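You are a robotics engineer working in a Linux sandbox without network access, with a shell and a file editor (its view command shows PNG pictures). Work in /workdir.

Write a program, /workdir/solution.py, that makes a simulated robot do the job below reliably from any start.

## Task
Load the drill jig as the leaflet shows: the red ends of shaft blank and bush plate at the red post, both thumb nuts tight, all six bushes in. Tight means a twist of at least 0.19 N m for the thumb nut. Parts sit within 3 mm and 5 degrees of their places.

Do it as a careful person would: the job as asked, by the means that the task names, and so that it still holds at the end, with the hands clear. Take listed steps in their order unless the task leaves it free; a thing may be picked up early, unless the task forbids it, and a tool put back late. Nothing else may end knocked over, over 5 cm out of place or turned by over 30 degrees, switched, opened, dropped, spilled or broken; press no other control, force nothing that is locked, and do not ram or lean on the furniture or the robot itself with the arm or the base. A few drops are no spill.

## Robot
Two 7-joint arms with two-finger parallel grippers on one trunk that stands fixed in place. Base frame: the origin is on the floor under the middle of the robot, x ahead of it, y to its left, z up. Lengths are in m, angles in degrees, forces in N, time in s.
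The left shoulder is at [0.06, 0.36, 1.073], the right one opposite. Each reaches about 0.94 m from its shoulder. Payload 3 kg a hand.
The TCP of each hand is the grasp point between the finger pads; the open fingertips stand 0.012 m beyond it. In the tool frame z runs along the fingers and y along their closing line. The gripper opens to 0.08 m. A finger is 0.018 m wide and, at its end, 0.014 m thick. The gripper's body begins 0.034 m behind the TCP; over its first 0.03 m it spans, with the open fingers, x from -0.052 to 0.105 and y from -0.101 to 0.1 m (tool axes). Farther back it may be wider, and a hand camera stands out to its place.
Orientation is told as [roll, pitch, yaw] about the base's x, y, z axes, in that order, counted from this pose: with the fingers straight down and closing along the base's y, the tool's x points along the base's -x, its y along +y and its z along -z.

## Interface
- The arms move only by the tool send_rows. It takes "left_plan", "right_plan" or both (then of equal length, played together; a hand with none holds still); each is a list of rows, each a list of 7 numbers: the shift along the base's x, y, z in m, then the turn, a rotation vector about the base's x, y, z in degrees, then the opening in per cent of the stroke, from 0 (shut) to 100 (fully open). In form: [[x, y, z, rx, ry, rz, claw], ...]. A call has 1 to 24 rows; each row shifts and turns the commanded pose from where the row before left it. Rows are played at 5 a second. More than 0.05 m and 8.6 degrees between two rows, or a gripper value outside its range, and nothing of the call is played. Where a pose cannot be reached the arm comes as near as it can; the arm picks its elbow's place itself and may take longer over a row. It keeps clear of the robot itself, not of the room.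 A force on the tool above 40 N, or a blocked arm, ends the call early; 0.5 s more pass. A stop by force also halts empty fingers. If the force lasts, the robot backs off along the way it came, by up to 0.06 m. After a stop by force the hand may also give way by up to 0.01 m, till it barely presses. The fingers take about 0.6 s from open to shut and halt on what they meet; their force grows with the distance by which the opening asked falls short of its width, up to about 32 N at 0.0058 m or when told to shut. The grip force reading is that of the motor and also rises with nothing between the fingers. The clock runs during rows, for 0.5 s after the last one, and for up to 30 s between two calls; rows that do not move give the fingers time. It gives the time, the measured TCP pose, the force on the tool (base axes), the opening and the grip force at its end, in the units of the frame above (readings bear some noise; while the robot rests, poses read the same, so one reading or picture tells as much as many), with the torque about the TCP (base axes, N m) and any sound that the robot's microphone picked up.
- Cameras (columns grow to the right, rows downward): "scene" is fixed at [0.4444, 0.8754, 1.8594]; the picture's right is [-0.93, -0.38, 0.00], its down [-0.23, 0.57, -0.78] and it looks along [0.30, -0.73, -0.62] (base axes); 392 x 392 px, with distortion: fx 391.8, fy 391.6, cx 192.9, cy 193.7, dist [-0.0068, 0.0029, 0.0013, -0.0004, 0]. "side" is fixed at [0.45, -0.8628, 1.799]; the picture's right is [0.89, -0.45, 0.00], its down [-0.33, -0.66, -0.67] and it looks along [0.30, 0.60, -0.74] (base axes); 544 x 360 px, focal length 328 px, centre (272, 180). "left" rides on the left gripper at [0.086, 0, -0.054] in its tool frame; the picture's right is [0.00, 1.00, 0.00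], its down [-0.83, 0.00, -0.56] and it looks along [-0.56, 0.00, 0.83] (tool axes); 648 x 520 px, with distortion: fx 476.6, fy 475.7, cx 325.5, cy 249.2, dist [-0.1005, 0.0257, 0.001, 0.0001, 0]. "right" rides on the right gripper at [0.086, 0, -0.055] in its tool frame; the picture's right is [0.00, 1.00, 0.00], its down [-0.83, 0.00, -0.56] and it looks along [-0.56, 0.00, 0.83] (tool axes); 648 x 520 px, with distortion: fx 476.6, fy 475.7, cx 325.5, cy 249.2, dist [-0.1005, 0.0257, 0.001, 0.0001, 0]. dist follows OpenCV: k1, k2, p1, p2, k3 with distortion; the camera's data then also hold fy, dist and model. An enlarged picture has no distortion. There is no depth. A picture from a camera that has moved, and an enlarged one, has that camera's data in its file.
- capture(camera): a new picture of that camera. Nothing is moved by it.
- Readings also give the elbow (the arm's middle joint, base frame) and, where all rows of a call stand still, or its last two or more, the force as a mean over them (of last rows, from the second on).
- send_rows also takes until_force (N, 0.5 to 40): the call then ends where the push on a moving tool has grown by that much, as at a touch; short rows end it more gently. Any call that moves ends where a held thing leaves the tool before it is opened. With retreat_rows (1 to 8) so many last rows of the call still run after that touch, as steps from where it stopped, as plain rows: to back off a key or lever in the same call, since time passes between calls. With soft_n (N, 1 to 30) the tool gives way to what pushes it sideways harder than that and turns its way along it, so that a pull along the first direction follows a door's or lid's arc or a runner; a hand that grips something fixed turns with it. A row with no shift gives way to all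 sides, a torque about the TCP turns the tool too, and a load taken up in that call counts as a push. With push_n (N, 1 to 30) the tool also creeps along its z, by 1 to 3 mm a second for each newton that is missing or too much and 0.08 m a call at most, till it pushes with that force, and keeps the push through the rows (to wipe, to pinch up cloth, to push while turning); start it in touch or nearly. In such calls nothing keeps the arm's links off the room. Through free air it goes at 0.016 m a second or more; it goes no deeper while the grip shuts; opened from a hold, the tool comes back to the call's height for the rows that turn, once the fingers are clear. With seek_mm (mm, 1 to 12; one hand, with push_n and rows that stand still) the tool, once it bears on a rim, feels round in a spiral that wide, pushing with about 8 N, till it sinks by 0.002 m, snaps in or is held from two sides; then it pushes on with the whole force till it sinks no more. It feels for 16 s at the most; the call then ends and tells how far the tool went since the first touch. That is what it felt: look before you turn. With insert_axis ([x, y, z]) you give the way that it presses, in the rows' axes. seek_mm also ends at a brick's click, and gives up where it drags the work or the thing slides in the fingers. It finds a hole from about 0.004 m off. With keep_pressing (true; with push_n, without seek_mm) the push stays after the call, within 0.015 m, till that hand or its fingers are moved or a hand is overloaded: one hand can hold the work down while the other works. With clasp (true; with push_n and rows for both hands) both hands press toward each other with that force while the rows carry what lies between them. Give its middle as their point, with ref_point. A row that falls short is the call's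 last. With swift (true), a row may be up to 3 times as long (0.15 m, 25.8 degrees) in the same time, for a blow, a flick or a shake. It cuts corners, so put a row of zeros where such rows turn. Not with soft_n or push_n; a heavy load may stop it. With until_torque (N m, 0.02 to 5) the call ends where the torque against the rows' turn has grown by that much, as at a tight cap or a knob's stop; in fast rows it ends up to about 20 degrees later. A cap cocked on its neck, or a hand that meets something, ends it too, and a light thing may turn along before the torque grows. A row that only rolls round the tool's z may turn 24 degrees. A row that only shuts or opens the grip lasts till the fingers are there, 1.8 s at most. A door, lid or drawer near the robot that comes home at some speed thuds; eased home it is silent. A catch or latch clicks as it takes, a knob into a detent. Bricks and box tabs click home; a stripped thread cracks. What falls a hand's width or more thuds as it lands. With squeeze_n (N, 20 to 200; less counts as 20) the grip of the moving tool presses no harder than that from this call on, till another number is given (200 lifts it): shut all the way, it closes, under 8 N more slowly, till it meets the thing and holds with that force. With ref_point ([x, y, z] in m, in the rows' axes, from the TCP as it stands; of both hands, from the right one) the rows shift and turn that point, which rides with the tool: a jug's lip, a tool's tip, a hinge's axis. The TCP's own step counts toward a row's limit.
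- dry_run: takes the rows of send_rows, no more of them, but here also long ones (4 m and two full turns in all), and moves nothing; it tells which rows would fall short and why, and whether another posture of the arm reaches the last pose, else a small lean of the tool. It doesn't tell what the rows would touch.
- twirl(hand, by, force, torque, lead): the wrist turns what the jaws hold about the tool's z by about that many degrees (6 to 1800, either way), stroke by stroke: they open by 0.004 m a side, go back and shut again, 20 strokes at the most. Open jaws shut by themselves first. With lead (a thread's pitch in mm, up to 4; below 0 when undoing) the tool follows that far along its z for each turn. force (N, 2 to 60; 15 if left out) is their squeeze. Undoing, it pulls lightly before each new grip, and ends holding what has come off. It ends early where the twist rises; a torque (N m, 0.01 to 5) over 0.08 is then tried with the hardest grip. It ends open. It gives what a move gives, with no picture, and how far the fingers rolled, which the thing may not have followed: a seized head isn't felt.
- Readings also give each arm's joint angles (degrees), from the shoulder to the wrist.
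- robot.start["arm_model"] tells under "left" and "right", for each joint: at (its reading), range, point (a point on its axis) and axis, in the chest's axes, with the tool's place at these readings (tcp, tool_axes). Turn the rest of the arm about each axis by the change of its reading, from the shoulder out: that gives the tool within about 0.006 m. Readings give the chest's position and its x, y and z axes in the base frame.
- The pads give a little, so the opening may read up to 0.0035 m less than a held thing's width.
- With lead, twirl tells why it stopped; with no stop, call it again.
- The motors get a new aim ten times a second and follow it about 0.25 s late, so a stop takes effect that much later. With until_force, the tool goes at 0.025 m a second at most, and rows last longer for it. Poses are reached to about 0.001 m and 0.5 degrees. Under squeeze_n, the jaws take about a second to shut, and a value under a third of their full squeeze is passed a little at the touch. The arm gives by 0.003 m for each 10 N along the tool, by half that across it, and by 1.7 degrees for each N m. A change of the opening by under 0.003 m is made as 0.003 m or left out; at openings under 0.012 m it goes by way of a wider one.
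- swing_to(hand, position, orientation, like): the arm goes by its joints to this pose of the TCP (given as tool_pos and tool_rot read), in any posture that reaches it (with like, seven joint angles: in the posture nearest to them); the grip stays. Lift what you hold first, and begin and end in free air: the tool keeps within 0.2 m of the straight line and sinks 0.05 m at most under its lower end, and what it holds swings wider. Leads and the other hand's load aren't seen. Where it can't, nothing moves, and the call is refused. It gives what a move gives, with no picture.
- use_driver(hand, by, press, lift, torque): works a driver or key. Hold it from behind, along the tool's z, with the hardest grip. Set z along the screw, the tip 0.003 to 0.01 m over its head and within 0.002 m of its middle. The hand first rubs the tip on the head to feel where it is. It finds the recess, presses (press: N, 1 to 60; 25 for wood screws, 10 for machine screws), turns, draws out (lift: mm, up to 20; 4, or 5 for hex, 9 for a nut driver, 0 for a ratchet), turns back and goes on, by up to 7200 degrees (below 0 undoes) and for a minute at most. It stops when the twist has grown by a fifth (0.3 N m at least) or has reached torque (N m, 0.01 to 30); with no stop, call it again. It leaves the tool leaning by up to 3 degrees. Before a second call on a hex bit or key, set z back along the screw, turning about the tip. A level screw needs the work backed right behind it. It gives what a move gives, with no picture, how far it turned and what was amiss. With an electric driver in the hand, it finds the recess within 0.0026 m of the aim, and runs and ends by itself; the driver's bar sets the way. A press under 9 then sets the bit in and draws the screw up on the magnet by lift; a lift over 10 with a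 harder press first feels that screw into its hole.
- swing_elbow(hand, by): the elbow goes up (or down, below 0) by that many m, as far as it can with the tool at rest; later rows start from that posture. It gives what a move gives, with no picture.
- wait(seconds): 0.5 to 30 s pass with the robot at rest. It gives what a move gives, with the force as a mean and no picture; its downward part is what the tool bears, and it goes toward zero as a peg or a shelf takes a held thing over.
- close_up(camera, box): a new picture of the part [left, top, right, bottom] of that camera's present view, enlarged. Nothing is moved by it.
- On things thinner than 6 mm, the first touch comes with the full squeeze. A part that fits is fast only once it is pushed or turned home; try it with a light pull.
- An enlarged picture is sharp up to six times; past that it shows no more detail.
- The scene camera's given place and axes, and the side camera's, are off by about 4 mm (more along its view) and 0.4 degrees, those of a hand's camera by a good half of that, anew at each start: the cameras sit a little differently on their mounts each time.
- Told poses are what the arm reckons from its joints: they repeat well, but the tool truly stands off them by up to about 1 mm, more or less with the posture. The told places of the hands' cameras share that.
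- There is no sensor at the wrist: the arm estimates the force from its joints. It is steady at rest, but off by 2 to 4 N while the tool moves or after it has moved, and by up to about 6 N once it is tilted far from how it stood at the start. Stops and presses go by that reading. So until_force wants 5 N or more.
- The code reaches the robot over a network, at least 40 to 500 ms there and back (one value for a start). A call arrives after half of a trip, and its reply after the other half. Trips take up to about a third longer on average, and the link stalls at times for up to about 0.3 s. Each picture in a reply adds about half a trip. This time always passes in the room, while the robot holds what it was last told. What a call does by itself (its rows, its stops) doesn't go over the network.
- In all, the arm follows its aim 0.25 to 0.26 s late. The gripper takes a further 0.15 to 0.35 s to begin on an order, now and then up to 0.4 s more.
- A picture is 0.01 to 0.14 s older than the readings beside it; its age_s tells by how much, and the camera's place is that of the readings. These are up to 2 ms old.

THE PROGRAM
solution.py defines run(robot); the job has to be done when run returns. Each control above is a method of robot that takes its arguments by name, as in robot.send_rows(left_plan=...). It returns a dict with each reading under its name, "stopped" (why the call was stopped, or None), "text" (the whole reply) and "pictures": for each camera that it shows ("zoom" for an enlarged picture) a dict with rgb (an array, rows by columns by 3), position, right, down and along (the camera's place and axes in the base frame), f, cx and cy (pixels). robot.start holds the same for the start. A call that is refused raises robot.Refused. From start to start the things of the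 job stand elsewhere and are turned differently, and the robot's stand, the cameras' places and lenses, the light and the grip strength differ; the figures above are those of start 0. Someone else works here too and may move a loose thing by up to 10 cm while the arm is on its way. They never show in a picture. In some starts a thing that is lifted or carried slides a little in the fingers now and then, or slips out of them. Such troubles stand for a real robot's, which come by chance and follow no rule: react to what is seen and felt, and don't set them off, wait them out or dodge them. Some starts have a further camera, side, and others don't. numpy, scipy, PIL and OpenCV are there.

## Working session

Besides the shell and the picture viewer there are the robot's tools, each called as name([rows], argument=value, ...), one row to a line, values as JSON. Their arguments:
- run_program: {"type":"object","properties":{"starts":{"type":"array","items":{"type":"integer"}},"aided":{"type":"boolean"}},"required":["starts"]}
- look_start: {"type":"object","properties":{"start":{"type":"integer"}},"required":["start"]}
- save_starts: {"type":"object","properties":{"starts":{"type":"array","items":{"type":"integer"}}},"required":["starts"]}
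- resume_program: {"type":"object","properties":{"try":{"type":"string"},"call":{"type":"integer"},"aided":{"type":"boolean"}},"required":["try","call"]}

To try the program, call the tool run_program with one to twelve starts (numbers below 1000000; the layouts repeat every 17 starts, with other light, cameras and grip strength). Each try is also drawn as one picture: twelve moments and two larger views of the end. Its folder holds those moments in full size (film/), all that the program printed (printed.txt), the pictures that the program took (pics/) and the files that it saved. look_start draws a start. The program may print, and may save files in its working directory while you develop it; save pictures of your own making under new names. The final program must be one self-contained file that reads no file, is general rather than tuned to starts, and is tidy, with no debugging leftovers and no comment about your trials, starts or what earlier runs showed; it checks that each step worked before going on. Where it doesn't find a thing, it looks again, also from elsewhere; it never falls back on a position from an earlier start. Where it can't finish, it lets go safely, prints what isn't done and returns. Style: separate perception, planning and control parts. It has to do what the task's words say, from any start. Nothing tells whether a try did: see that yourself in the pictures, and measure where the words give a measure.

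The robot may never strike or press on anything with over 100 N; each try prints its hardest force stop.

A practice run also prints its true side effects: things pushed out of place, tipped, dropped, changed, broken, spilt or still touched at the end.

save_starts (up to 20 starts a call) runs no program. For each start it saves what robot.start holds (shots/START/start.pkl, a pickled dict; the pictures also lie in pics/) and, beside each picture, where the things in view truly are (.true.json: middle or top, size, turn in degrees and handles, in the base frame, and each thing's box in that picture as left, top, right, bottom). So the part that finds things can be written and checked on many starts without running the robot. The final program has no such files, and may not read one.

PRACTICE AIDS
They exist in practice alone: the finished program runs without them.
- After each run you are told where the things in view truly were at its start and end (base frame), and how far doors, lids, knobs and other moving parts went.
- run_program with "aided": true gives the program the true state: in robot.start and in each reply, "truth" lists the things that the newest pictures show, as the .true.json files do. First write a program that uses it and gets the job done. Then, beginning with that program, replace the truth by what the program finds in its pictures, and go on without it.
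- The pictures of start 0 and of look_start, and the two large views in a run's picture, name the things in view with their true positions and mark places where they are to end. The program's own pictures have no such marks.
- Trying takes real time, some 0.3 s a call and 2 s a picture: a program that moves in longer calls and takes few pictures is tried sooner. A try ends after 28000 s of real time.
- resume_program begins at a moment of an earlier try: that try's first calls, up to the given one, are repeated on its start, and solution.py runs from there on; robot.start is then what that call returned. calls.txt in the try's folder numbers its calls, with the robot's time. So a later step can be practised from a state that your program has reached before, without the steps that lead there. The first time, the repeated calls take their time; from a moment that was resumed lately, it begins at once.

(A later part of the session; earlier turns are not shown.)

```bash
cd /workdir && cat src/40_bench.py src/50_plan.py
```

```text
class Bench:
    """What stands on the bench: the things that are known by shape, and the heights of all else."""

    def __init__(self, jig, z):
        self.jig, self.z = jig, z
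        self.grid = Grid(jig.middle - [0.28, 0.44, 0], jig.middle + [0.24, 0.5, 0])
        self.things = [jig]
        self.clutter = np.zeros(self.grid.shape, np.float32)
        self.area = np.ones(self.grid.shape, bool)

    def heights_of(self, things):
        heights = np.zeros(self.grid.shape, np.float32)
        for thing in things:
            points = thing.pose(thing.kind.skin)
            np.maximum.at(heights, self.grid.cells_of(points), points[:, 2] - self.z)
        return heights

    def heights(self, without=None):
        return np.maximum(self.clutter, self.heights_of(t for t in self.things if t is not without))

    def outline(self, things, margin):
        return grown(self.heights_of(things), margin) > 0

    def loose(self, kind):
        return [thing for thing in self.things if thing.kind is kind and not thing.seated]

    def add(self, thing):
        """Know a thing by its shape from now on, and no longer as clutter."""
        self.things.append(thing)
        self.clutter[self.outline([thing], 6 * MM)] = 0
        lone = ndimage.grey_opening(self.clutter, size=(5, 5))
        np.copyto(self.clutter, lone, where=self.outline([thing], 14 * MM))
        if thing.kind is SHAFT and abs(thing.middle[2] - self.z - SHAFT.rests[0][1]) < 3 * MM:
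            self.add(Thing(CRADLE, Pose([*thing.middle[:2], self.z], thing.pose.rot)))

    def remap(self, views):
        """Take the heights and the bench's furniture from new views, and keep the known parts."""
        known = [thing for thing in self.things if thing.kind not in (RACK, STAND, CRADLE)]
        self.clutter, self.area = carve_heights(views, self.grid, self.z)
        self.things = []
        for pose, _ in match_pattern(STAND, views, self.grid, self.z, 1):
            self.add(Thing(STAND, pose))
        for pose, _ in match_pattern(RACK, views, self.grid, self.z, 1):
            self.add(fit_thing(RACK, views, pose))
        for thing in known:
            self.add(thing)

    def floor_under(self, place):
        """The height of the bench, or of the flat thing that lies on it, at a place."""
        floors = self.heights_of(thing for thing in self.things if thing.kind in (JIG, RACK, STAND, PLATE))
        return self.z + floors[self.grid.cells_of(place)]

    def hidden_by_others(self, thing=None):
        """A test of which points the other known things hide from an eye."""
        tops = self.z + self.heights_of(other for other in self.things if other is not thing)

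        def hidden(eye, points):
            rays = points[:, None] + unit(eye - points)[:, None] * np.arange(2, 90, 2)[:, None] * MM
            return np.any(tops[self.grid.cells_of(rays)] > rays[..., 2], axis=1)
        return hidden

    def candidates(self, kind, views):
        """The unexplained places that look like this kind of thing, the likeliest first."""
        taken = self.outline([thing for thing in self.things if thing.kind is not RACK], 3 * MM)
        taken |= ndimage.grey_opening(self.clutter, size=(15, 15)) > 50 * MM
        for pose, _ in match_pattern(kind, views, self.grid, self.z, 40 if kind is BUSH else 8):
            cell = self.grid.cells_of(pose.pos)
            if self.area[cell] and not (taken[cell] and kind in SMALL_KINDS):
                yield Thing(kind, self.first_guess(kind, pose))

    def first_guess(self, kind, pose):
        rise = kind.rests[0][1] - kind.middle[2]
        in_rack = kind is BUSH and self.floor_under(pose.pos) > self.z + 10 * MM
        return pose.shifted((rise + in_rack * (RACK_HEIGHT - SHANK_LENGTH)) * Z)

    def ways_to_rest(self, thing):
        """Lists of poses that a thing seen roughly here may have, the likelier lists first."""
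        kind, place = thing.kind, np.array([*thing.middle[:2], self.z])
        if kind not in SMALL_KINDS:
            for _, height in kind.rests:
                yield [Pose(place + (height - kind.middle[2]) * Z, turn(Z, heading(thing.pose.axis(0))))]
            return
        floor = self.floor_under(place)
        if kind is BUSH and floor > self.z + 10 * MM:
            yield [Pose([*place[:2], floor - SHANK_LENGTH])]
        for rest in kind.rests:
            yield resting_poses(kind, rest, np.array([*place[:2], floor]))

    def recognise(self, thing, views):
        """The best fit of a thing to close views of it, or None if it isn't there."""
        best, hidden = None, self.hidden_by_others(thing)
        for poses in self.ways_to_rest(thing):
            fits = [fit_thing(thing.kind, views, pose, hidden=hidden) for pose in poses]
            best = max(fits + [best] * (best is not None), key=lambda fit: fit.support)
            if best.support > 0.88:
                break
        return best if best.support > LEAST_SUPPORT else None

    def correction(self, view, load):
        """The small shift that takes the jig to where this view shows it: the arm errs with its posture."""
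        plates = [thing for thing in self.things if thing.kind is PLATE and thing.seated]
        base = plates[0] if plates else self.jig
        hidden = self.hidden_by_others(base) if not plates else None
        seen = fit_thing(base.kind, [view], base.pose, (2, 1.2, 0.8, 0.5), (0.7, 0.7, 0.5, 0, 0, 0.15), hidden)
        return seen.pose @ base.pose.inverse() if seen.support > 0.3 else Pose(0 * Z)


def locate_jig(views, rough):
    """Measure the jig and the bench's level, and calibrate the camera on the way. None if that fails."""
    grid = Grid(rough.pos - [0.1, 0.16, 0], rough.pos + [0.06, 0.16, 0])
    z = bench_level(views, grid, rough.pos[2] + np.arange(-24, 25, 3) * MM)
    grid, slack = Grid(rough.pos - [0.26, 0.3, 0], rough.pos + [0.12, 0.3, 0]), [10 * MM] * 3 + [0, 0, 3]
    bodies = [Body(kind.edges, pose, slack) for kind in (JIG, PLATE) for pose, _ in match_pattern(kind, views, grid, z, 1)]
    if not bodies or bodies[0].edges is not JIG.edges:
        return None
    jig, guess = bodies[0], bodies[0].pose
    fit_bodies(views, bodies, (6, 5, 4, 3, 2, 1.2, 0.8, 0.5), calibrate=True)
    starts = [jig.pose] + [Pose([*guess.pos[:2], jig.pose.pos[2]], turn(Z, yaw) @ guess.rot) for yaw in (-2, 0, 2)]
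    jig.pose = max((fit_thing(JIG, views, pose) for pose in starts), key=lambda fit: fit.support).pose
    fit_bodies(views, bodies, (2, 1.2, 0.8, 0.5), calibrate=True)
    return Bench(Thing(JIG, jig.pose, seated=True), jig.pose.pos[2]) if jig.support > 0.4 else None


def is_seated(thing, views, seat, bench):
    """Whether the views show the thing well within the tolerance of this seat."""
    fit = fit_thing(thing.kind, views, seat, (2, 1.2, 0.8, 0.5), (0.6, 0.6, 1.5, 1, 1, 1), bench.hidden_by_others(thing))
    return fit.support > 0.42 and norm(fit.middle - seat(thing.kind.middle)) < 2 * MM and angle_apart(fit.pose, seat) < 3




# ======================================================================================
# Planning: grips, clearance and reach
# ======================================================================================

ROOMS_TO_PICK, ROOM_TO_LET_GO = ((4 * MM, 0.0), (2 * MM, 2.5)), 2.2 * MM
MARGINS = ((12 * MM, 0.5), (8 * MM, 1.5), (4 * MM, 4.0), (2 * MM, 14.0), (0.0, math.inf))
BODY_HEADROOM = np.array([8, 6, 4, 2.5, 1.5]) * MM
TRAVEL_HEADROOM = 12 * MM
DETOUR_COST, EASY_COST, WORST_COST = 4.0, 17.0, 60.0


def hand_body():
    """Points on the palm, the camera and the wrist, in the tool's axes."""
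    palm = blocks(((-20, -101, -95), (20, 101, -34.5)), step=6 * MM)
    palm[:, 0] *= np.interp(palm[:, 2], (-90 * MM, -34.5 * MM), (1.6, 1.0))
    lens = block((-13 * MM, -13 * MM, -25 * MM), (13 * MM, 13 * MM, 0), 5 * MM) @ turn(Y, -34).T
    rest = blocks(((-53, -16, -80), (-29, 16, -45)), ((25, -13, -90), (80, 13, -63)), step=6 * MM)
    return np.vstack([palm, lens + [84 * MM, 0, -56 * MM], rest, drum(45 * MM, -0.2, -0.105, 12 * MM)])


HAND_BODY = hand_body()


@cache
def finger_skin(gap):
    return np.vstack([block(*box, 3.5 * MM) for box in finger_boxes(gap)])


@dataclass(eq=False)
class Grip:
    """A way to hold a thing: the tool's pose in the thing's axes, and the width between the pads.

    With sweep, the tool stands that far off the thing's middle, and the fingers draw it in.
    A grip that isn't firm may let the thing swivel, and serves only to carry it to a free spot.
    """
    tool: Pose
    width: float
    cost: float
    sweep: float = 0.0
    firm: bool = True

    def gap(self, room):
        return round(self.width + 2 * (self.sweep + room), 3)


def round_grips(radius, z0, z1):
    """Grips across a round wall that reaches from z0 to z1."""
    wall = np.linspace(z0, z1, 20)[:, None] * Z
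    tilts = [0] + [side * tilt for tilt in (6, 12, 21, 30, 38, 45, 52, 69, 90, 135, 180) for side in (1, -1)]
    for tilt, back, aside in product(tilts, np.arange(2, 13, 1.5), (0, 3, -3, 6, -6, 8.5, -8.5)):
        rot = hand_rot(0, tilt)
        tool = Pose(wall.mean(axis=0) - rot @ [aside * MM, 0, back * MM], rot)
        x, _, z = tool.local(wall).T / MM
        held = ((np.abs(x) < 8.6) & (z < 11.6)).mean() * (z1 - z0) / MM
        if held > 4.2:
            cost = 0.25 * max(8 - held, 0) ** 2 + min(abs(tilt) / 15, 3) + abs(aside) / 4 + 0.1 * abs(back - 6.5)
            yield Grip(tool, 2 * radius, cost)


def vee_grips():
    for yaw, half, cost in ((0, VEE_HALF[1], 0), (90, VEE_HALF[0], 2)):
        for tilt, back, aside in product(range(-180, 180, 5), (8, 11, 14, 17), (0, 5, -5)):
            rot = hand_rot(yaw, tilt)
            tool = Pose(VEE.middle - rot @ [aside * MM, 0, back * MM], rot)
            shallow = 0.05 * (back - 10) ** 2
            yield Grip(tool, 2 * half, cost + shallow + abs(aside) / 4 + min(abs(tilt) / 3, 12))


def bar_grips(heights_mm, width):
    for yaw, along, (index, height) in product((0, 180), (0, 12, -12, 24, -24), enumerate(heights_mm)):
        yield Grip(Pose([along * MM, 0, height * MM], hand_rot(yaw)), width, abs(along) / 12 + index ** 2)


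def pinches(thing, count=25000):
    """Grips from any side on a light round thing: enough to lift it out of a tight place."""
    skin = thing.pose(thing.kind.skin)
    draws = np.random.default_rng(0).uniform(-1, 1, (count, 5))
    for yaw, tilt, aside, back, sweep in draws * [180, 42, 8 * MM, 6 * MM, 1]:
        rot, sweep = hand_rot(yaw, tilt), 20 * MM * sweep ** 3
        points = skin @ rot
        low, high = points[:, 1].min(), points[:, 1].max()
        patches = points[points[:, 1] < low + 0.15 * MM], points[points[:, 1] > high - 0.15 * MM]
        ends = [patch.mean(axis=0) for patch in patches]
        tcp = (ends[0] + ends[1]) / 2 + [aside, sweep, back - 8 * MM]
        inside = min(np.minimum(9 * MM - np.abs(x - tcp[0]), 12 * MM - (z - tcp[2])).max()
                     for x, _, z in map(np.transpose, patches))
        if inside > 1.5 * MM:
            cost = 4 + 0.4 * max(4 - inside / MM, 0) ** 2 + angle_between(ends[1] - ends[0], Y) / 8
            cost += abs(tilt) / 15 + abs(sweep) / (3 * MM)
            yield Grip(thing.pose.inverse() @ Pose(rot @ tcp, rot), high - low, cost, abs(sweep), False)


def by_cost(grips):
    return sorted(grips, key=lambda grip: grip.cost)


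GRIPS = {
    VEE: by_cost(vee_grips()),
    SHAFT: by_cost(bar_grips((4, 6.5, 8.5), 2 * SHAFT_RADIUS)),
    PLATE: by_cost(bar_grips((14.5, 17, 20), 2 * PLATE_HALF[1])),
    NUT: by_cost(round_grips(NUT_RADIUS, 1 * MM, NUT_HEIGHT - 1 * MM)),
    BUSH: by_cost(round_grips(HEAD_RADIUS, SHANK_LENGTH + 0.7 * MM, BUSH_HEIGHT - 0.7 * MM)),
}
TURNING_GRIPS = [grip for grip in GRIPS[NUT] if grip.tool.rot[2, 2] < -0.999 and abs(grip.tool.pos[0]) < 1 * MM]


@dataclass(eq=False)
class Step:
    """A step of the leaflet.

    seats are in the jig's axes, in the order to fill them. A thing first meets the jig at entry
    over its seat, is pushed in with push newtons, and may be let go any of shorts over its seat.
    """
    kind: Kind
    seats: list
    grips: list
    entry: float
    push: float
    shorts: tuple = (0.0,)


STEPS = [
    Step(VEE, [Pose([x, 0, POCKET_FLOOR]) for x in POCKET_X], GRIPS[VEE], DECK_TOP - POCKET_FLOOR, 10),
    Step(SHAFT, [Pose([0, 0, SHAFT_LEVEL])], GRIPS[SHAFT], GROOVE - 2 * MM, 7),
    Step(PLATE, [Pose([0, 0, SHOULDER_TOP])], GRIPS[PLATE], STUD_TOP - SHOULDER_TOP, 15),
    Step(NUT, [Pose([x, 0, PLATE_TOP]) for x in (POST_X, -POST_X)], TURNING_GRIPS, STUD_TOP - PLATE_TOP, 8,
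         (THREAD_LENGTH,)),
    Step(BUSH, [Pose([x, 0, PLATE_TOP - SHANK_LENGTH]) for x in BUSH_HOLE_X], GRIPS[BUSH], SHANK_LENGTH, 10,
         (0.0, 2 * MM, 4 * MM)),
]


class Reach:
    """Which tool poses suit the arm."""

    WRIST_BACK, WRIST_ASIDE, WRIST_RADIUS = 0.207, 0.088, 0.07

    def __init__(self, shoulder):
        self.shoulder = shoulder

    def wrist(self, tool):
        """Where the forearm ends."""
        behind = tool([0, 0, -self.WRIST_BACK])
        inward = self.shoulder - behind
        return behind + self.WRIST_ASIDE * unit(inward - (inward @ tool.axis(2)) * tool.axis(2))

    def middle_yaw(self, tool):
        """The yaw at which the last joint is in the middle of its range."""
        return heading(tool.pos - self.shoulder) + 45

    def angles(self, tool):
        """The tool's yaw, tilt and roll; of the yaws a full turn apart, the one that the last joint can give."""
        angles, middle = hand_angles(tool.rot), self.middle_yaw(tool)
        angles[0] = middle + wrap(angles[0] - middle)
        return angles

    def between(self, start, goal, shares):
        first, last = self.angles(start), self.angles(goal)
        return [Pose(start.pos + share * (goal.pos - start.pos), hand_rot(*(first + share * (last - first))))
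                for share in shares]

    def cost(self, tool):
        stretch = norm(self.wrist(tool) - self.shoulder)
        twist = abs(wrap(heading(np.cross(tool.axis(1), Z)) - self.middle_yaw(tool)))
        if not 0.2 < stretch < 0.703 or twist > 158:
            return math.inf
        return max(stretch - 0.66, 0) / (10 * MM) + max(twist - 135, 0) / 10

    def view_of(self, camera, point, yaw, tilt, distance):
        """A tool pose that shows point, as near to this yaw and tilt as the arm can do."""
        ways = product(range(-180, 180, 15), (0, 12, -12, 24))
        poses = [(camera.tool_to_see(point, hand_rot(yaw + more_yaw, tilt + more_tilt), distance),
                  abs(more_yaw) / 60 + abs(more_tilt) / 4) for more_yaw, more_tilt in ways]
        pose, _ = min(poses, key=lambda way: way[1] + self.cost(way[0]))
        return pose if self.cost(pose) < math.inf else None


@dataclass(eq=False)
class Transfer:
    """A thing's way from source to target; both poses are spun to suit the grip.

    seat is the step's seat that target stands for, or None for a place on the bench.
    """
    grip: Grip
    source: Pose
    target: Pose
    seat: Pose
    room: float
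    short: float
    cost: float

    @property
    def pick(self):
        return self.source @ self.grip.tool


class Planner:
    """Plans for one thing among the others as they now stand."""

    def __init__(self, bench, reach, thing=None):
        self.bench, self.reach, self.thing = bench, reach, thing
        heights = bench.heights(without=thing)
        self.tops = np.stack([bench.z + grown(heights, margin) for margin, _ in MARGINS], axis=-1)
        self.spins = [Pose(0 * Z, turn(Z, spin)) for spin in thing.kind.spins] if thing else []
        self.known_holds = {}

    def headroom(self, points):
        """For each margin, how far the lowest of these points is over what lies under it."""
        return (points[:, 2:] - self.tops[self.bench.grid.cells_of(points)]).min(axis=0)

    def cost_of(self, tool, *gaps):
        """How awkward a tool pose is with these openings; infinite if it is out of reach or touches something."""
        cost = self.reach.cost(tool) + max(angle_between(tool.axis(2), -Z) - 35, 0) / 10
        for skins, least in ((map(finger_skin, gaps), 0.9 * MM), ([HAND_BODY], BODY_HEADROOM)):
            if cost < math.inf:
                tight = self.headroom(tool(np.vstack(list(skins)))) < least
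                cost += sum(penalty for (_, penalty), is_tight in zip(MARGINS, tight) if is_tight)
        if cost < math.inf and self.headroom(self.reach.wrist(tool)[None])[0] < self.reach.WRIST_RADIUS:
            return math.inf
        return cost

    def holds(self, pose, grip, room, lift=0.0, spun=True):
        """The spins of a pose at which the hand has room for this grip: cost, spun pose and tool pose."""
        key = pose, grip, room, lift
        if key not in self.known_holds:
            self.known_holds[key] = []
            gaps = [grip.gap(room)] + [grip.gap(-grip.sweep)] * bool(grip.sweep > 3 * MM)
            for spin in self.spins if spun else self.spins[:1]:
                tool = (pose @ spin @ grip.tool).shifted(lift * Z)
                if abs(tool.rot[2, 1]) < 0.08 and tool.rot[2, 2] < -0.55:
                    cost = self.cost_of(tool, *gaps)
                    self.known_holds[key] += [(cost, pose @ spin, tool)] * (cost < math.inf)
        return self.known_holds[key]

    def transfer(self, source, goals, grips, below, avoid=()):
        """The cheapest way from source to one of the goals that costs less than below, or None.

        A goal is a cost, a pose, how far over it the thing is let go, and the seat that it is.
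        avoid lists tool poses that have failed before.
        """
        best, least = None, min((goal[0] for goal in goals), default=math.inf)
        for grip in grips:
            picks = [(grip.cost + more + cost + 10 * sum(are_alike(tool, other) for other in avoid), pose, tool, room)
                     for room, more in ROOMS_TO_PICK if grip.cost + more + least < below
                     for cost, pose, tool in self.holds(source, grip, room, spun=grip.firm)]
            picks = sorted(picks, key=lambda pick: pick[0])[:12]
            for goal_cost, pose, short, seat in goals:
                if not picks or picks[0][0] + goal_cost >= below:
                    continue
                for pick, place in product(picks, self.holds(pose, grip, ROOM_TO_LET_GO, short)):
                    twist = abs(wrap(heading(pick[2].axis(1)) - heading(place[2].axis(1))))
                    cost = pick[0] + place[0] + goal_cost + twist / 360
                    if cost < below:
                        below, best = cost, Transfer(grip, pick[1], place[1], seat, pick[3], short, cost)
        return best

    def free_spots(self, count=2):
        """Places on the bench that have the most room round them."""
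        bench, spots = self.bench, []
        room = ndimage.distance_transform_edt((self.tops[..., -1] < bench.z + 3 * MM) & bench.area) * CELL
        away = np.linalg.norm(bench.grid.places - self.thing.middle[:2], axis=2)
        merit = np.minimum(room, 0.06) - 0.04 * away
        while len(spots) < count:
            place = bench.grid.places[np.unravel_index(merit.argmax(), merit.shape)]
            merit[np.linalg.norm(bench.grid.places - place, axis=2) < 0.06] = -1
            spots.append(np.array([*place, bench.z]))
        return spots

    def stopovers(self, step, goals, rests):
        """Goals on the bench from which the thing can go on, or where it lies less upside down than now."""
        found = []
        for spot, rest in product(self.free_spots(), rests):
            for pose in resting_poses(step.kind, rest, spot):
                onward = self.transfer(pose, goals, step.grips, EASY_COST)
                if onward or pose.rot[2, 2] > self.thing.pose.rot[2, 2] + 0.3:
                    found.append((onward.cost if onward else EASY_COST, pose, 0.0, None))
        return sorted(found, key=lambda goal: goal[0])

    def next_move(self, step, seats, avoid=()):
        """The thing's way to one of the seats or, where that is too awkward, to a better place to start from."""
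        kind, source = step.kind, self.thing.pose
        goals = [(0.3 * rank + (short - step.shorts[0]) / MM, self.bench.jig.pose @ seat, short, seat)
                 for rank, seat in enumerate(seats) for short in step.shorts]
        best = self.transfer(source, goals, step.grips, WORST_COST, avoid)
        rests = sorted(kind.rests, key=lambda rest: abs(rest[0][2, 2] - source.rot[2, 2]))
        for ways, with_pinches in ((rests[:1], False), (rests[:1], kind is not VEE), (rests[1:], False)):
            if kind not in SMALL_KINDS or best and best.cost < EASY_COST:
                break
            grips = by_cost(pinches(self.thing)) if with_pinches else GRIPS[kind]
            below = best.cost - DETOUR_COST * (best.seat is not None) if best else WORST_COST
            best = self.transfer(source, self.stopovers(step, goals[:6], ways), grips, below, avoid) or best
        return best

    def touches(self, tool, gap):
        skin = np.vstack([finger_skin(round(gap, 3)), HAND_BODY])
        return self.reach.cost(tool) == math.inf or self.headroom(tool(skin))[-1] < -2 * MM

    def place_for(self, load):
        """Where to put down a load that can't go in: on a free spot, or else where it came from."""
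        source, kind = load.transfer.source, self.thing.kind
        places = []
        if kind in SMALL_KINDS:
            lowest = source(kind.skin)[:, 2].min()
            for spot, yaw in product(self.free_spots(), range(0, 360, 30)):
                pose = Pose(spot + (source.pos[2] - lowest) * Z, turn(Z, yaw) @ source.rot)
                places.append((self.cost_of((pose @ load.hold.inverse()).shifted(2 * MM * Z), 0.04), pose))
        return min(places + [(WORST_COST, source)], key=lambda place: place[0])[1]

    def safe_height(self, tools, skin):
        """The least height of the tool at which a skin clears everything at all of these poses."""
        return max(tool.pos[2] - self.headroom(tool(skin))[0] for tool in tools) + TRAVEL_HEADROOM


def between_pads(hold, grip):
    """A thing's pose in the tool's axes once the pads have centred it and turned it to lie flat on them."""
    closing = hold.rot @ grip.tool.axis(1)
    touch = grip.tool(8 * MM * Z)
    rot = shortest_turn(closing, Y) @ hold.rot
    return Pose(hold(touch) * [1, 0, 1] - rot @ touch, rot)


def are_alike(a, b):
    return norm(a.pos - b.pos) < 8 * MM and angle_apart(a, b) < 25
```

```bash
cd /workdir && cat src/60_arm.py src/70_hand.py src/80_job.py
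```

```text
# ======================================================================================
# Control: the arm
# ======================================================================================

STROKE = 80 * MM
ROW_TIME, MOST_ROWS = 0.2, 24
STILL = [0.0] * 6


class Arm:
    """One arm: its last readings, the pose it was last told, and straight moves from there."""

    def __init__(self, robot, side):
        self.robot, self.side = robot, side
        self.take_over(robot.start)
        self.opening = min(self.gap, STROKE)
        shoulder = np.array(robot.start["chest position"]) + robot.start["arm_model"][side]["point"][0]
        self.reach = Reach(shoulder)

    def read(self, reply):
        rot = Rotation.from_euler("xyz", reply[self.side + "_tool_rot"], degrees=True).as_matrix()
        self.pose = Pose(reply[self.side + "_tool_pos"], rot @ FINGERS_DOWN)
        self.gap = reply[self.side + "_finger_gap"]
        self.joints = np.array(reply[self.side + "_joint angles"])
        self.stopped, self.text = reply["stopped"], reply["text"]

    def take_over(self, reply):
        """After a call that moved the arm by itself, go on from where it now stands."""
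        self.read(reply)
        self.aim = self.pose

    def is_at(self, goal, within=1.5 * MM, degrees=0.8):
        return norm(self.pose.pos - goal.pos) < within and angle_apart(self.pose, goal) < degrees

    def rows_to(self, goals, speed, turn_speed):
        """Rows through the goal poses, easing in and out of each leg."""
        rows, at = [], self.aim
        for goal in goals:
            start, swing = at, norm(self.reach.angles(goal) - self.reach.angles(at))
            count = max(1, math.ceil(max(norm(goal.pos - at.pos) / speed, swing / turn_speed) / ROW_TIME))
            pace = np.ones(count) if count < 2 else np.array([0.3, 0.7] + [1] * (count - 2) + [0.7, 0.3])
            for to in self.reach.between(start, goal, np.cumsum(pace) / pace.sum()):
                rows.append([*(to.pos - at.pos), *turn_vector(to.rot @ at.rot.T)])
                at = to
        return rows

    def play(self, rows, **options):
        """Play rows; False if the robot ended them early."""
        claw = float(np.clip(100 * self.opening / STROKE, 0, 100))
        for part in np.array_split(np.array(rows, float), math.ceil(len(rows) / MOST_ROWS)):
            options[self.side + "_plan"] = [[*row, claw] for row in part.tolist()]
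            self.read(self.robot.send_rows(**options))
            if self.stopped:
                self.aim = self.pose
                return False
        return True

    def move(self, *goals, speed=0.2, turn_speed=38.0, **options):
        """Go through the goal poses; False if stopped on the way."""
        done = self.play(self.rows_to(goals, speed, turn_speed) + [STILL], **options)
        self.aim = goals[-1] if done and self.is_at(goals[-1]) else self.pose
        return done

    def settle_at(self, goal, within=0.4 * MM, degrees=0.25, tries=4):
        """Go to a goal close by, and work off what the joints' friction leaves."""
        if not self.is_at(goal) and not self.move(goal, speed=0.05):
            return False
        for _ in range(tries):
            if self.is_at(goal, within, degrees):
                break
            shift, spin = goal.pos - self.pose.pos, turn_vector(goal.rot @ self.pose.rot.T)
            gain = 1.0 if norm(shift) > 1.5 * MM else 0.7
            if not self.play([[*(gain * shift), *(gain * spin)], STILL]):
                return False
        self.aim = goal
        return True

    def set_gap(self, gap):
        self.opening = gap
        self.play([STILL] * 3)

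    def feel_down(self, goal, force, speed=0.02):
        """Go to a goal below; False if something was met before."""
        return self.move(goal, speed=speed, until_force=force)

    def seek_hole(self, push):
        self.play([STILL] * 3, push_n=push, seek_mm=4, insert_axis=[0, 0, -1])
        self.aim = self.pose

    def twist(self, degrees, step, **options):
        """Turn about the vertical; gives how far it went."""
        before, count = self.reach.angles(self.pose)[0], math.ceil(abs(degrees) / step)
        self.play([[0, 0, 0, 0, 0, degrees / count]] * count, **options)
        self.aim = self.pose
        return self.reach.angles(self.pose)[0] - before

    def twirl(self, degrees, torque, lead):
        """Screw on what the fingers stand round; True if the twist rose to that torque."""
        self.take_over(self.robot.twirl(hand=self.side, by=degrees, force=40, torque=torque, lead=lead / MM))
        self.opening = self.gap
        return "torque asked" in self.text

    def raise_elbow(self):
        """Bring the elbow back over the wrist if it has drifted aside."""
        if abs(self.joints[2]) > 30:
            self.read(self.robot.swing_elbow(hand=self.side, by=0.2))


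# ======================================================================================
# Control: the working hand
# ======================================================================================

HOVER = 45 * MM
TOUCH_FORCE = 8.0
TWIRL_TORQUE, PROOF_TORQUE = 0.3, 0.25


class Setback(Exception):
    """An attempt has failed; the job may try again."""


class Lost(Setback):
    """A thing is not where it was thought to be."""


@dataclass(eq=False)
class Load:
    """What the hand holds: the thing, its pose in the tool's axes, and the opening that it gave."""
    thing: Thing
    transfer: Transfer
    hold: Pose
    gap: float


class Hand:
    """The right hand: it goes about among the things on the bench, looks at them, takes and sets them."""

    def __init__(self, robot):
        self.robot, self.arm = robot, Arm(robot, "right")
        self.camera = Camera(robot.capture(camera="right")["pictures"]["right"], self.arm.pose)
        self.bench, self.load = None, None

    def planner(self, thing=None):
        return Planner(self.bench, self.arm.reach, thing)

    # ---- going about and looking

    def look(self, points=None):
        """A view from where the hand stands, enlarged round the points if there are any."""
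        if points is None:
            picture = self.robot.capture(camera="right")["pictures"]["right"]
        else:
            box = self.camera.box_round(self.arm.pose, points)
            picture = self.robot.close_up(camera="right", box=box)["pictures"]["zoom"]
        return View(picture, self.camera, self.arm.pose.pos, self.arm.gap)

    def look_round(self, kind, pose, room=12 * MM):
        """A view of a thing that should be about here."""
        size = np.abs(kind.skin - kind.middle).max() + room
        return self.look(pose(kind.middle) + size * np.vstack([np.eye(3), -np.eye(3)]) if size < 0.1 else None)

    def height_to_travel(self, goal):
        if self.bench is None:
            return 0.0
        skins = [HAND_BODY, finger_skin(round(self.arm.gap, 3)), finger_skin(round(self.arm.opening, 3))]
        if self.load:
            skins.append(self.load.hold(self.load.thing.kind.skin[::5]))
        path = self.arm.reach.between(self.arm.aim, goal, np.linspace(0, 1, 50))
        return self.planner(self.load and self.load.thing).safe_height(path, np.vstack(skins))

    def travel(self, goal):
        """Go to a pose in free air, up and over whatever stands between."""
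        arm = self.arm
        for _ in range(3):
            height = self.height_to_travel(goal)
            legs = [pose.shifted((height - pose.pos[2]) * Z) for pose in (arm.aim, goal) if pose.pos[2] < height]
            if arm.aim.pos[2] < height <= goal.pos[2] or goal.pos[2] >= height:
                legs = legs[:1]
            arrived = arm.move(*legs, goal, speed=0.12 if self.load else 0.2)
            self.check_load()
            if not arrived:
                raise Setback("the hand met something on its way")
            if arm.is_at(goal):
                return
        raise Setback("the arm can't reach there")

    def go_to_see(self, point, yaw, tilt, distance):
        pose = self.arm.reach.view_of(self.camera, point, yaw, tilt, distance)
        if pose is None:
            raise Setback("the arm can't reach a place to look from")
        self.travel(pose)

    def rise(self, height=HOVER):
        self.arm.move(self.arm.aim.shifted(height * Z), speed=0.06)
        self.check_load()

    def views_of(self, kind, pose, yaw=0.0):
        """Close views of a thing, from above and aslant."""
        if kind in SMALL_KINDS:
            spots = [(kind.middle, 34), (kind.middle, 0)]
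        else:
            spots = [(kind.middle + 0.08 * X, 25), (kind.middle - 0.08 * X, 5)]
        views = []
        for point, tilt in spots:
            self.go_to_see(pose(point), yaw, tilt, 0.2)
            views.append(self.look_round(kind, pose, 16 * MM))
        return views

    # ---- taking

    def take(self, thing, transfer):
        """Grip a thing as planned, checking on the way down that it is still there."""
        arm, kind, grip = self.arm, thing.kind, transfer.grip
        hidden = self.bench.hidden_by_others(thing)
        arm.opening = grip.gap(transfer.room)
        self.travel(transfer.pick.shifted(HOVER * Z))
        views = [self.look_round(kind, transfer.source)]
        seen = fit_thing(kind, views, transfer.source, slack=(3, 3, 0.4, 0, 0, 4), hidden=hidden)
        if seen.support < LEAST_SUPPORT:
            raise Lost(f"the {kind.name} is no longer there")
        thing.pose = seen.pose
        if norm((seen.middle - transfer.source(kind.middle))[:2]) > 3 * MM or angle_apart(seen.pose, transfer.source) > 6:
            raise Setback(f"the {kind.name} has shifted")
        pick = seen.pose @ grip.tool
        reached = arm.feel_down(pick.shifted(20 * MM * Z), TOUCH_FORCE) and arm.settle_at(pick.shifted(20 * MM * Z))
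        if not (reached and arm.feel_down(pick, TOUCH_FORCE) or arm.pose.pos[2] < pick.pos[2] + 1.5 * MM):
            raise Setback(f"the hand met something over the {kind.name}")
        views.append(self.look_round(kind, seen.pose))
        seen = fit_thing(kind, views, seen.pose, (2, 1.2, 0.8, 0.5), (1.5, 1.5, 1, 0, 0, 2), hidden)
        if grip.firm and fit_thing(kind, views[1:], seen.pose, (0.8,), (0.3,) * 6, hidden).support < LEAST_HELD_SUPPORT:
            raise Lost(f"the {kind.name} is not between the fingers")
        arm.set_gap(0.0)
        if not grip.width - (3 if grip.firm else 12) * MM < arm.gap < grip.width + 2.5 * MM:
            arm.set_gap(grip.gap(transfer.room))
            raise Lost(f"the fingers didn't close on the {kind.name}")
        hold = arm.pose.inverse() @ seen.pose
        self.load = Load(thing, transfer, between_pads(hold, grip) if grip.firm else hold, arm.gap)
        self.rise(30 * MM)

    def check_load(self):
        load = self.load
        if load and self.arm.gap < load.gap - (2.5 if load.transfer.grip.firm else 9) * MM:
            load.thing.pose, self.load = self.arm.pose @ load.hold, None
            raise Lost(f"the {load.thing.kind.name} slipped out of the fingers")

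    def check_hold(self, view):
        """Correct the load's pose in the hand by what the view shows."""
        load = self.load
        hold = fit_held(load.thing.kind, view, load.hold)
        if hold is None:
            raise Setback(f"the {load.thing.kind.name} has slid too far in the fingers")
        load.hold = hold

    # ---- setting down

    def let_go(self):
        load, self.load = self.load, None
        load.thing.pose = self.arm.pose @ load.hold
        self.arm.set_gap(load.transfer.grip.gap(ROOM_TO_LET_GO))

    def set_down(self, target):
        """Stand the load on the bench and leave it."""
        thing, goal = self.load.thing, target @ self.load.hold.inverse()
        self.travel(goal.shifted(20 * MM * Z))
        self.arm.feel_down(goal.shifted(-0.5 * MM * Z), 6.0, 0.012)
        self.let_go()
        thing.pose = target
        self.rise()

    def insert(self, step):
        """Bring the load into its seat, and keep hold of it. Gives the seat's pose as seen from there."""
        arm, load = self.arm, self.load
        target, short = load.transfer.target, load.transfer.short
        for _ in range(3):
            over = (target @ load.hold.inverse()).shifted((step.entry + 15 * MM) * Z)
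            if arm.is_at(over, 20 * MM, 10):
                arm.move(over, speed=0.05)
            else:
                self.travel(over)
            self.check_load()
            view = self.look()
            self.check_hold(view)
            seen_target = self.bench.correction(view, load) @ target
            goal = (seen_target @ load.hold.inverse()).shifted(short * Z)
            if self.planner(load.thing).touches(goal, load.gap):
                raise Setback(f"the {step.kind.name} can't go in as it is held")
            arm.settle_at(goal.shifted((step.entry - short + 3 * MM) * Z))
            arm.feel_down(goal.shifted(-1.5 * MM * Z), min(step.push, 12), 0.01)
            if arm.pose.pos[2] > goal.pos[2] + 1.5 * MM:
                self.check_load()
                arm.seek_hole(step.push)
            self.check_load()
            if arm.pose.pos[2] < goal.pos[2] + 2 * MM:
                return seen_target
            self.rise(max(over.pos[2] - arm.pose.pos[2], 0))
        raise Setback(f"the {step.kind.name} doesn't go in")

    def screw_down(self, seat):
        """Run the held nut down its stud and tighten it; leaves the fingers open round it."""
        arm, load = self.arm, self.load
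        self.load = None
        tight = False
        for _ in range(6):
            if arm.twirl(1500, TWIRL_TORQUE, THREAD_PITCH):
                tight = self.prove_tight(seat, load)
            if tight:
                break
            self.centre_on(seat, arm.pose.pos[2], arm.reach.angles(arm.pose)[0])
        load.thing.pose = seat
        arm.set_gap(load.transfer.grip.gap(5 * MM))
        return tight

    def centre_on(self, seat, height, yaw):
        self.arm.settle_at(Pose([*seat.pos[:2], height], hand_rot(yaw)))

    def prove_tight(self, seat, load):
        """Twist with the hardest grip till the fingers slip; then the nut has to stop two short twists."""
        arm, grip = self.arm, load.transfer.grip
        stops = []
        for degrees, options in ((-100, {}), (-24, {"until_torque": PROOF_TORQUE}), (-24, {"until_torque": PROOF_TORQUE})):
            arm.set_gap(grip.gap(5 * MM))
            height = max(arm.pose.pos[2], seat(grip.tool.pos)[2])
            self.centre_on(seat, height, arm.reach.middle_yaw(arm.pose))
            arm.opening = 0.0
            arm.play([STILL] * 3, squeeze_n=200)
            stops.append(abs(arm.twist(degrees, 2 if options else 5, **options)) < 13)
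        arm.set_gap(grip.gap(5 * MM))
        return all(stops[1:])


# ======================================================================================
# The job
# ======================================================================================

BENCH_HEIGHT = 0.8
PARKED_LEFT = Pose([0.38, 0.45, 1.2], hand_rot(0))
OVERVIEWS = ((0.58, -0.27), (0.62, -0.08), (0.62, -0.46), (0.74, -0.27), (0.46, -0.2))
# Views of the bench round the jig: the place looked at, from the jig's middle; yaw, tilt and distance.
SURVEY = ((-0.04, -0.22, 0, 22, 0.32), (-0.04, -0.10, 90, 5, 0.26), (-0.02, -0.20, 180, 10, 0.30),
          (-0.05, 0.0, 180, 34, 0.30), (0.0, 0.24, 180, 18, 0.30), (-0.04, 0.07, 90, 10, 0.24),
          (-0.04, 0.06, 0, 0, 0.26), (-0.03, 0.26, 0, 0, 0.30), (-0.04, 0.31, -65, 25, 0.30),
          (-0.04, 0.20, -65, 34, 0.30), (-0.04, -0.08, -85, 5, 0.24))
SPARE_ATTEMPTS = 7


class Job:
    def __init__(self, robot):
        self.robot, self.hand = robot, Hand(robot)
        self.open_seats = {step.kind: list(step.seats) for step in STEPS}
        self.surveys = 0

    @property
    def bench(self):
        return self.hand.bench

    # ---- finding the things

    def find_jig(self):
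        grid = Grid((0.3, -0.7), (1.0, 0.2), 3 * MM)
        for x, y in OVERVIEWS:
            self.hand.go_to_see(np.array([x, y, BENCH_HEIGHT]), 0, 22, 0.52)
            found = match_pattern(JIG, [self.hand.look()], grid, BENCH_HEIGHT, 1)
            if found and found[0][1] > 0.82:
                return found[0][0]
        raise Setback("the jig is not to be seen")

    def survey_views(self, jig_place):
        """Views all round the jig; each further survey looks from somewhere else."""
        shift = np.array([math.sin(2.4 * self.surveys), math.sin(1.3 * self.surveys)]) * 0.025
        more_yaw, self.surveys = 20 * math.sin(4.0 * self.surveys), self.surveys + 1
        self.hand.arm.opening, views = STROKE, []
        for dx, dy, yaw, tilt, distance in SURVEY:
            self.hand.go_to_see(jig_place + [*(shift + (dx, dy)), 10 * MM], yaw + more_yaw, tilt, distance)
            views.append(self.hand.look())
        return views

    def survey(self):
        """Map the bench, and find each part that isn't known yet."""
        if self.bench is None:
            rough = self.find_jig()
            views = self.survey_views(rough.pos)
            self.hand.bench = locate_jig(views, rough)
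            if self.bench is None:
                raise Setback("the jig can't be measured")
        else:
            views = self.survey_views(self.bench.jig.pose.pos)
        self.bench.remap(views)
        for kind, seats in self.open_seats.items():
            for candidate in self.bench.candidates(kind, views):
                if len(self.bench.loose(kind)) >= len(seats):
                    break
                self.examine(candidate, views)

    def examine(self, candidate, wide_views=()):
        """Look closely at a place where a thing may lie, and note the thing if it does."""
        kind, bench = candidate.kind, self.bench
        if any(norm((thing.middle - candidate.middle)[:2]) < 10 * MM for thing in bench.loose(kind)):
            return
        views = self.hand.views_of(kind, candidate.pose) if kind in SMALL_KINDS or not wide_views else wide_views
        thing = bench.recognise(candidate, views)
        if thing:
            bench.add(thing)

    def next_thing(self, kind, failures):
        """The loose thing of this kind to go on with: one that lies on its side first, a troublesome one last."""
        for _ in range(2):
            if len(self.bench.loose(kind)) >= len(self.open_seats[kind]):
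                break
            self.survey()
        loose = self.bench.loose(kind)
        if not loose:
            raise Setback(f"no {kind.name} is to be seen")
        return min(loose, key=lambda thing: (sum(norm(thing.middle - pose.pos) < 25 * MM for pose in failures),
                                             thing.upright, -thing.middle[2]))

    # ---- the steps

    def seat_one(self, step, thing, transfer):
        hand = self.hand
        seat = hand.insert(step)
        if step.kind is NUT:
            tight = hand.screw_down(seat)
        else:
            hand.let_go()
        hand.rise()
        if not is_seated(thing, [hand.look_round(step.kind, seat)], seat, self.bench):
            if not is_seated(thing, hand.views_of(step.kind, seat), seat, self.bench):
                raise Lost(f"the {step.kind.name} doesn't sit in its place")
        if step.kind is NUT and not tight:
            raise Setback("the nut isn't tight")
        thing.pose, thing.seated = transfer.target, True
        self.open_seats[step.kind].remove(transfer.seat)

    def do_step(self, step):
        """Fill the step's seats; False if that can't be done."""
        seats, failures = self.open_seats[step.kind], []
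        for _ in range(2 * len(seats) + SPARE_ATTEMPTS):
            if not seats:
                break
            thing = transfer = None
            try:
                thing = self.next_thing(step.kind, failures)
                transfer = self.hand.planner(thing).next_move(step, seats, failures)
                if transfer is None:
                    failures.append(Pose(thing.middle))
                    raise Lost(f"the hand has no room at the {step.kind.name}")
                self.hand.take(thing, transfer)
                if transfer.seat is None:
                    self.hand.set_down(transfer.target)
                    self.bench.things.remove(thing)
                    self.examine(thing)
                else:
                    self.seat_one(step, thing, transfer)
                self.hand.arm.raise_elbow()
            except Setback as setback:
                print(f"{step.kind.name}: {setback}")
                if transfer and not isinstance(setback, Lost):
                    failures.append(transfer.pick)
                self.recover(thing, setback)
        return not seats

    def recover(self, thing, setback):
        """Get the hand free and empty, and look again where the thing is."""
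        hand = self.hand
        try:
            hand.rise(25 * MM)
            if hand.load:
                hand.set_down(hand.planner(thing).place_for(hand.load))
            if thing in self.bench.things:
                self.bench.things.remove(thing)
                self.examine(thing)
        except Setback as further:
            print(f"while recovering: {further}")

    def clear_off(self):
        hand = self.hand
        if hand.load:
            hand.arm.feel_down(hand.arm.pose.shifted(-0.2 * Z), 6.0)
            hand.let_go()
        hand.arm.move(hand.arm.aim.shifted(max(BENCH_HEIGHT + 0.28 - hand.arm.aim.pos[2], 0) * Z))

    def run(self):
        try:
            Arm(self.robot, "left").move(PARKED_LEFT)
            self.survey()
            for step in STEPS:
                if not self.do_step(step):
                    break
        except (Setback, self.robot.Refused) as trouble:
            print(f"Stopped: {trouble}")
        self.clear_off()
        left = [f"{len(seats)} x {kind.name}" for kind, seats in self.open_seats.items() if seats]
        print("Not done: " + ", ".join(left) if left else "The jig is loaded.")


def run(robot):
    Job(robot).run()
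```

```bash
cd /workdir && cat dev/util.py dev/geo.py dev/data.py dev/p2.py; ls runs; ls runs/016*; head -30 runs/008*/calls.txt; ls runs/008*/pics | head -20
```

```text
import pickle,glob,json,sys
import numpy as np, cv2
from lib import *
import geo
np.set_printoptions(precision=2,suppress=True,linewidth=160)
def tool_of(p,r): return Pose(p,Rotation.from_euler('xyz',r,degrees=True).as_matrix()@FINGERS_DOWN)
def start_camera(s,side='right'):
    d=pickle.load(open(f'/workdir/shots/{s}/start.pkl','rb'))
    return Camera(d['pictures'][side],tool_of(d[side+'_tool_pos'],d[side+'_tool_rot']))
def draw(view,bodies,scale=1,colors=((255,255,0),(0,255,255),(255,0,255))):
    im=cv2.resize(view.lens['rgb'],None,fx=scale,fy=scale,interpolation=cv2.INTER_CUBIC)
    for k,b in enumerate(bodies):
        P,T=b.edges_in(view)
        for u in (view.project(P)+0.5)*scale-0.5: cv2.circle(im,(int(round(u[0]*16)),int(round(u[1]*16))),14,colors[k%len(colors)],-1,cv2.LINE_AA,4)
    return im
def sheet(ims,cols,out='/workdir/dev/t.png',size=None):
    ims=[cv2.resize(i,size,interpolation=cv2.INTER_AREA) if size else i for i in ims]
    while len(ims)%cols: ims.append(ims[0]*0)
    cv2.imwrite(out,np.vstack([np.hstack(ims[i:i+cols]) for i in range(0,len(ims),cols)])[:,:,::-1])
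def show(b): return f'{b.pose.pos*1000} ang {Rotation.from_matrix(b.pose.rot).as_euler("ZYX",degrees=True)} sup {b.support:.2f}/{b.seen}'
def run_views(run,mount=None):
    d=geo.rundir(run); log=pickle.load(open(d+'/log.pkl','rb'))
    fs=sorted(f for f in glob.glob(d+'/pics/*.png') if not f.split('/')[-1].startswith('000_'))
    fs.sort(key=lambda f:int(f.split('/')[-1].split('_')[0]))
    fs=fs[-len(log):]
    cam=start_camera(int(d.split('start')[-1])%17); cam.told=Pose(*log[0]['told']); cam.mount=Pose(*log[-1]['mount'])
    for f in glob.glob(d+'/pics/000_right.png'): cam.lens=geo.loadf(f)
    V=[View(geo.loadf(f),cam,l['pos'],l['gap']) for f,l in zip(fs,log)]
    for v,l in zip(V,log): v.tag=l['tag']; v.log=l
    return cam,V
def rectify(view,pose,z,x0,x1,y0,y1,res,grid=None):
    xs=np.arange(x0,x1,res); ys=np.arange(y0,y1,res); A,B=np.meshgrid(xs,ys)
    im=sample(view.lens['rgb'],view.project(pose(np.stack([A,B,A*0+z],-1))))
    if grid:
        for u in np.arange(np.ceil(x0/grid)*grid,x1,grid):
            x=int(round((u-x0)/res)); im[::6,x:x+1]=(255,255,0); cv2.putText(im,str(int(round(u*1000))),(x-10,10),0,0.35,(255,255,0),1)
        for v in np.arange(np.ceil(y0/grid)*grid,y1,grid):
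            y=int(round((v-y0)/res)); im[y:y+1,::6]=(255,255,0); cv2.putText(im,str(int(round(v*1000))),(0,y+4),0,0.35,(255,255,0),1)
    return im
import json,glob,cv2,numpy as np
def loadf(f):
    p=json.load(open(f[:-4]+'.json'))
    for k in ('position','right','down','along','dist'):
        if k in p: p[k]=np.array(p[k],float)
    p['rgb']=cv2.imread(f)[:,:,::-1].copy(); p['file']=f
    return p
def rundir(run): return glob.glob(f'/workdir/runs/{int(run):03d}_*')[0]
def load(run,i,cam='*'):
    return loadf(glob.glob(f'{rundir(run)}/pics/{i:03d}_{cam}.png')[0])
def project(pic,P):
    P=np.atleast_2d(P)-pic['position']
    x=P@pic['right'];y=P@pic['down'];z=P@pic['along']
    x=x/z;y=y/z
    if 'dist' in pic:
        k1,k2,p1,p2,k3=pic['dist']; r2=x*x+y*y; f=1+k1*r2+k2*r2*r2+k3*r2**3
        x,y=x*f+2*p1*x*y+p2*(r2+2*x*x), y*f+p1*(r2+2*y*y)+2*p2*x*y
    return np.stack([pic['f']*x+pic['cx'],pic.get('fy',pic['f'])*y+pic['cy']],-1)
def ray(pic,uv):
    uv=np.array(uv,float).reshape(-1,1,2)
    K=np.array([[pic['f'],0,pic['cx']],[0,pic.get('fy',pic['f']),pic['cy']],[0,0,1]])
    n=cv2.undistortPoints(uv,K,pic.get('dist',np.zeros(5))).reshape(-1,2)
    d=n[:,:1]*pic['right']+n[:,1:]*pic['down']+pic['along']
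    return d/np.linalg.norm(d,axis=1,keepdims=True)
def onz(pic,uv,z):
    d=ray(pic,uv); return pic['position']+d*((z-pic['position'][2])/d[:,2:])
def tri(obs):
    A=np.zeros((3,3));b=np.zeros(3)
    for pic,uv in obs:
        d=ray(pic,uv)[0]; M=np.eye(3)-np.outer(d,d); A+=M; b+=M@pic['position']
    P=np.linalg.solve(A,b)
    return P,[np.round(project(p,P)[0]-uv,1) for p,uv in obs]
def rect(pic,z,x0,x1,y0,y1,res):
    xs=np.arange(x0,x1,res); ys=np.arange(y0,y1,res)
    X,Y=np.meshgrid(xs,ys,indexing='ij')
    uv=project(pic,np.stack([X.ravel(),Y.ravel(),np.full(X.size,z)],1)).astype(np.float32).reshape(*X.shape,2)
    return cv2.remap(pic['rgb'],uv[...,0],uv[...,1],cv2.INTER_LINEAR)
import glob,pickle,numpy as np
from lib import *
import geo
from util import start_camera
def find_run(start):
    return sorted(glob.glob(f'/workdir/runs/0[01][019]_start{start}'))[-1]
def load_dir(d):
    log=pickle.load(open(d+'/log.pkl','rb'))
    fs=sorted(f for f in glob.glob(d+'/pics/*.png') if not f.split('/')[-1].startswith('000_'))
    fs.sort(key=lambda f:int(f.split('/')[-1].split('_')[0])); fs=fs[-len(log):]
    cam=start_camera(0); cam.told=Pose(*log[0]['told']); cam.mount=Pose(*log[0]['told'])
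    cam.lens=geo.loadf(d+'/pics/000_right.png')
    V=[View(geo.loadf(f),cam,l['pos'],l['gap']) for f,l in zip(fs,log)]
    for v,l in zip(V,log): v.tag=l['tag']; v.log=l
    return cam,V
def load(start):
    d=find_run(start); cam,V=load_dir(d)
    return cam,V,pickle.load(open(d+'/truth.pkl','rb'))
STARTS=list(range(17,34))
def calibrated(s):
    cam,V,T=load(s); c=pickle.load(open('/workdir/dev/cal.pkl','rb'))[s]; cam.mount=Pose(*c[0])
    return cam,V,T,Pose(*c[1]),Pose(*c[2])
from util import *; import sys,time,pickle
KINDS={k.name:k for k in (JIG,RACK,PLATE,SHAFT,VEE,NUT,BUSH,CRADLE,STAND)}
def bench(s):
    d=pickle.load(open(f'/workdir/dev/bench{s}.pkl','rb'))
    b=Bench(Thing(JIG,Pose(*d['jig']),1,seated=True),d['z']); b.clutter=d['clutter']; b.area=d['area']
    b.things+=[Thing(KINDS[n],Pose(p,r),1) for n,p,r in d['things']]
    return b
R=Reach(np.array([.06,-.36,1.073]))
def desc(t):
    if t is None: return 'NONE'
    return 'c%.1f g%.1f sw%.0f seat %s room%.0f sh%.0f pick %s place %s tool %s'%(t.cost,t.grip.cost,t.grip.sweep*1000,t.seat and round(t.seat.pos[0]*1000),t.room*1000,t.short*1000,np.round(hand_angles(t.pick.rot))[:2],np.round(hand_angles((t.target@t.grip.tool).rot))[:2],np.round(t.grip.tool.pos*1000,1)[::2])
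def run(s):
    b=bench(s); J=b.jig.pose
    for step in STEPS:
        seats=list(step.seats)
        for th in sorted(b.loose(step.kind),key=lambda t:t.pose.rot[2,2]):
            for k in range(3):
                t0=time.time(); t=Planner(b,R,th).next_move(step,seats)
                if t is None or t.cost>float(sys.argv[1]) or k or t.seat is None or time.time()-t0>5: print(f'{s} {step.kind.name:11s} at {np.round((th.middle-J.pos)*1000)} up {th.pose.rot[2,2]:.2f} {desc(t)} {time.time()-t0:.1f}s',flush=True)
                if t is None: break
                th.pose=t.target
                if t.seat: th.seated=True; seats.remove(t.seat); break
if __name__=='__main__':
    for s in map(int,sys.argv[2:]): run(s)
002_start3
003_start0
004_start0
005_start0
006_start0
007_start0
008_start0
009_start18
009_start20
009_start21
009_start31
010_start17
010_start19
010_start22
010_start23
010_start24
010_start25
010_start26
011_start27
011_start28
011_start29
011_start30
011_start32
011_start33
012_start0
013_start0
014_start0
015_start0
016_start0
calls.txt
film
film.png
pics
printed.txt
solution.py
1 3.4 s send_rows
2 6.5 s send_rows
3 6.6 s capture
4 10.5 s send_rows
5 10.7 s capture
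6 14.6 s send_rows
7 14.8 s capture
8 18.7 s send_rows
9 18.8 s capture
10 22.9 s send_rows
11 23.1 s capture
12 27.0 s send_rows
13 27.2 s capture
14 31.7 s send_rows
15 31.9 s close_up
16 33.2 s send_rows
17 35.9 s send_rows
18 37.5 s send_rows
19 39.9 s send_rows
20 43.5 s send_rows
21 46.1 s send_rows
22 47.2 s send_rows
23 48.2 s send_rows
24 49.3 s send_rows
25 50.3 s send_rows
26 52.4 s send_rows
27 58.3 s send_rows
28 60.0 s send_rows
29 62.0 s send_rows
30 65.7 s send_rows
000_left.json
000_left.png
000_right.json
000_right.png
000_scene.json
000_scene.png
000_side.json
000_side.png
004_right.json
004_right.png
006_right.json
006_right.png
009_right.json
009_right.png
011_right.json
011_right.png
014_right.json
014_right.png
016_right.json
016_right.png
```

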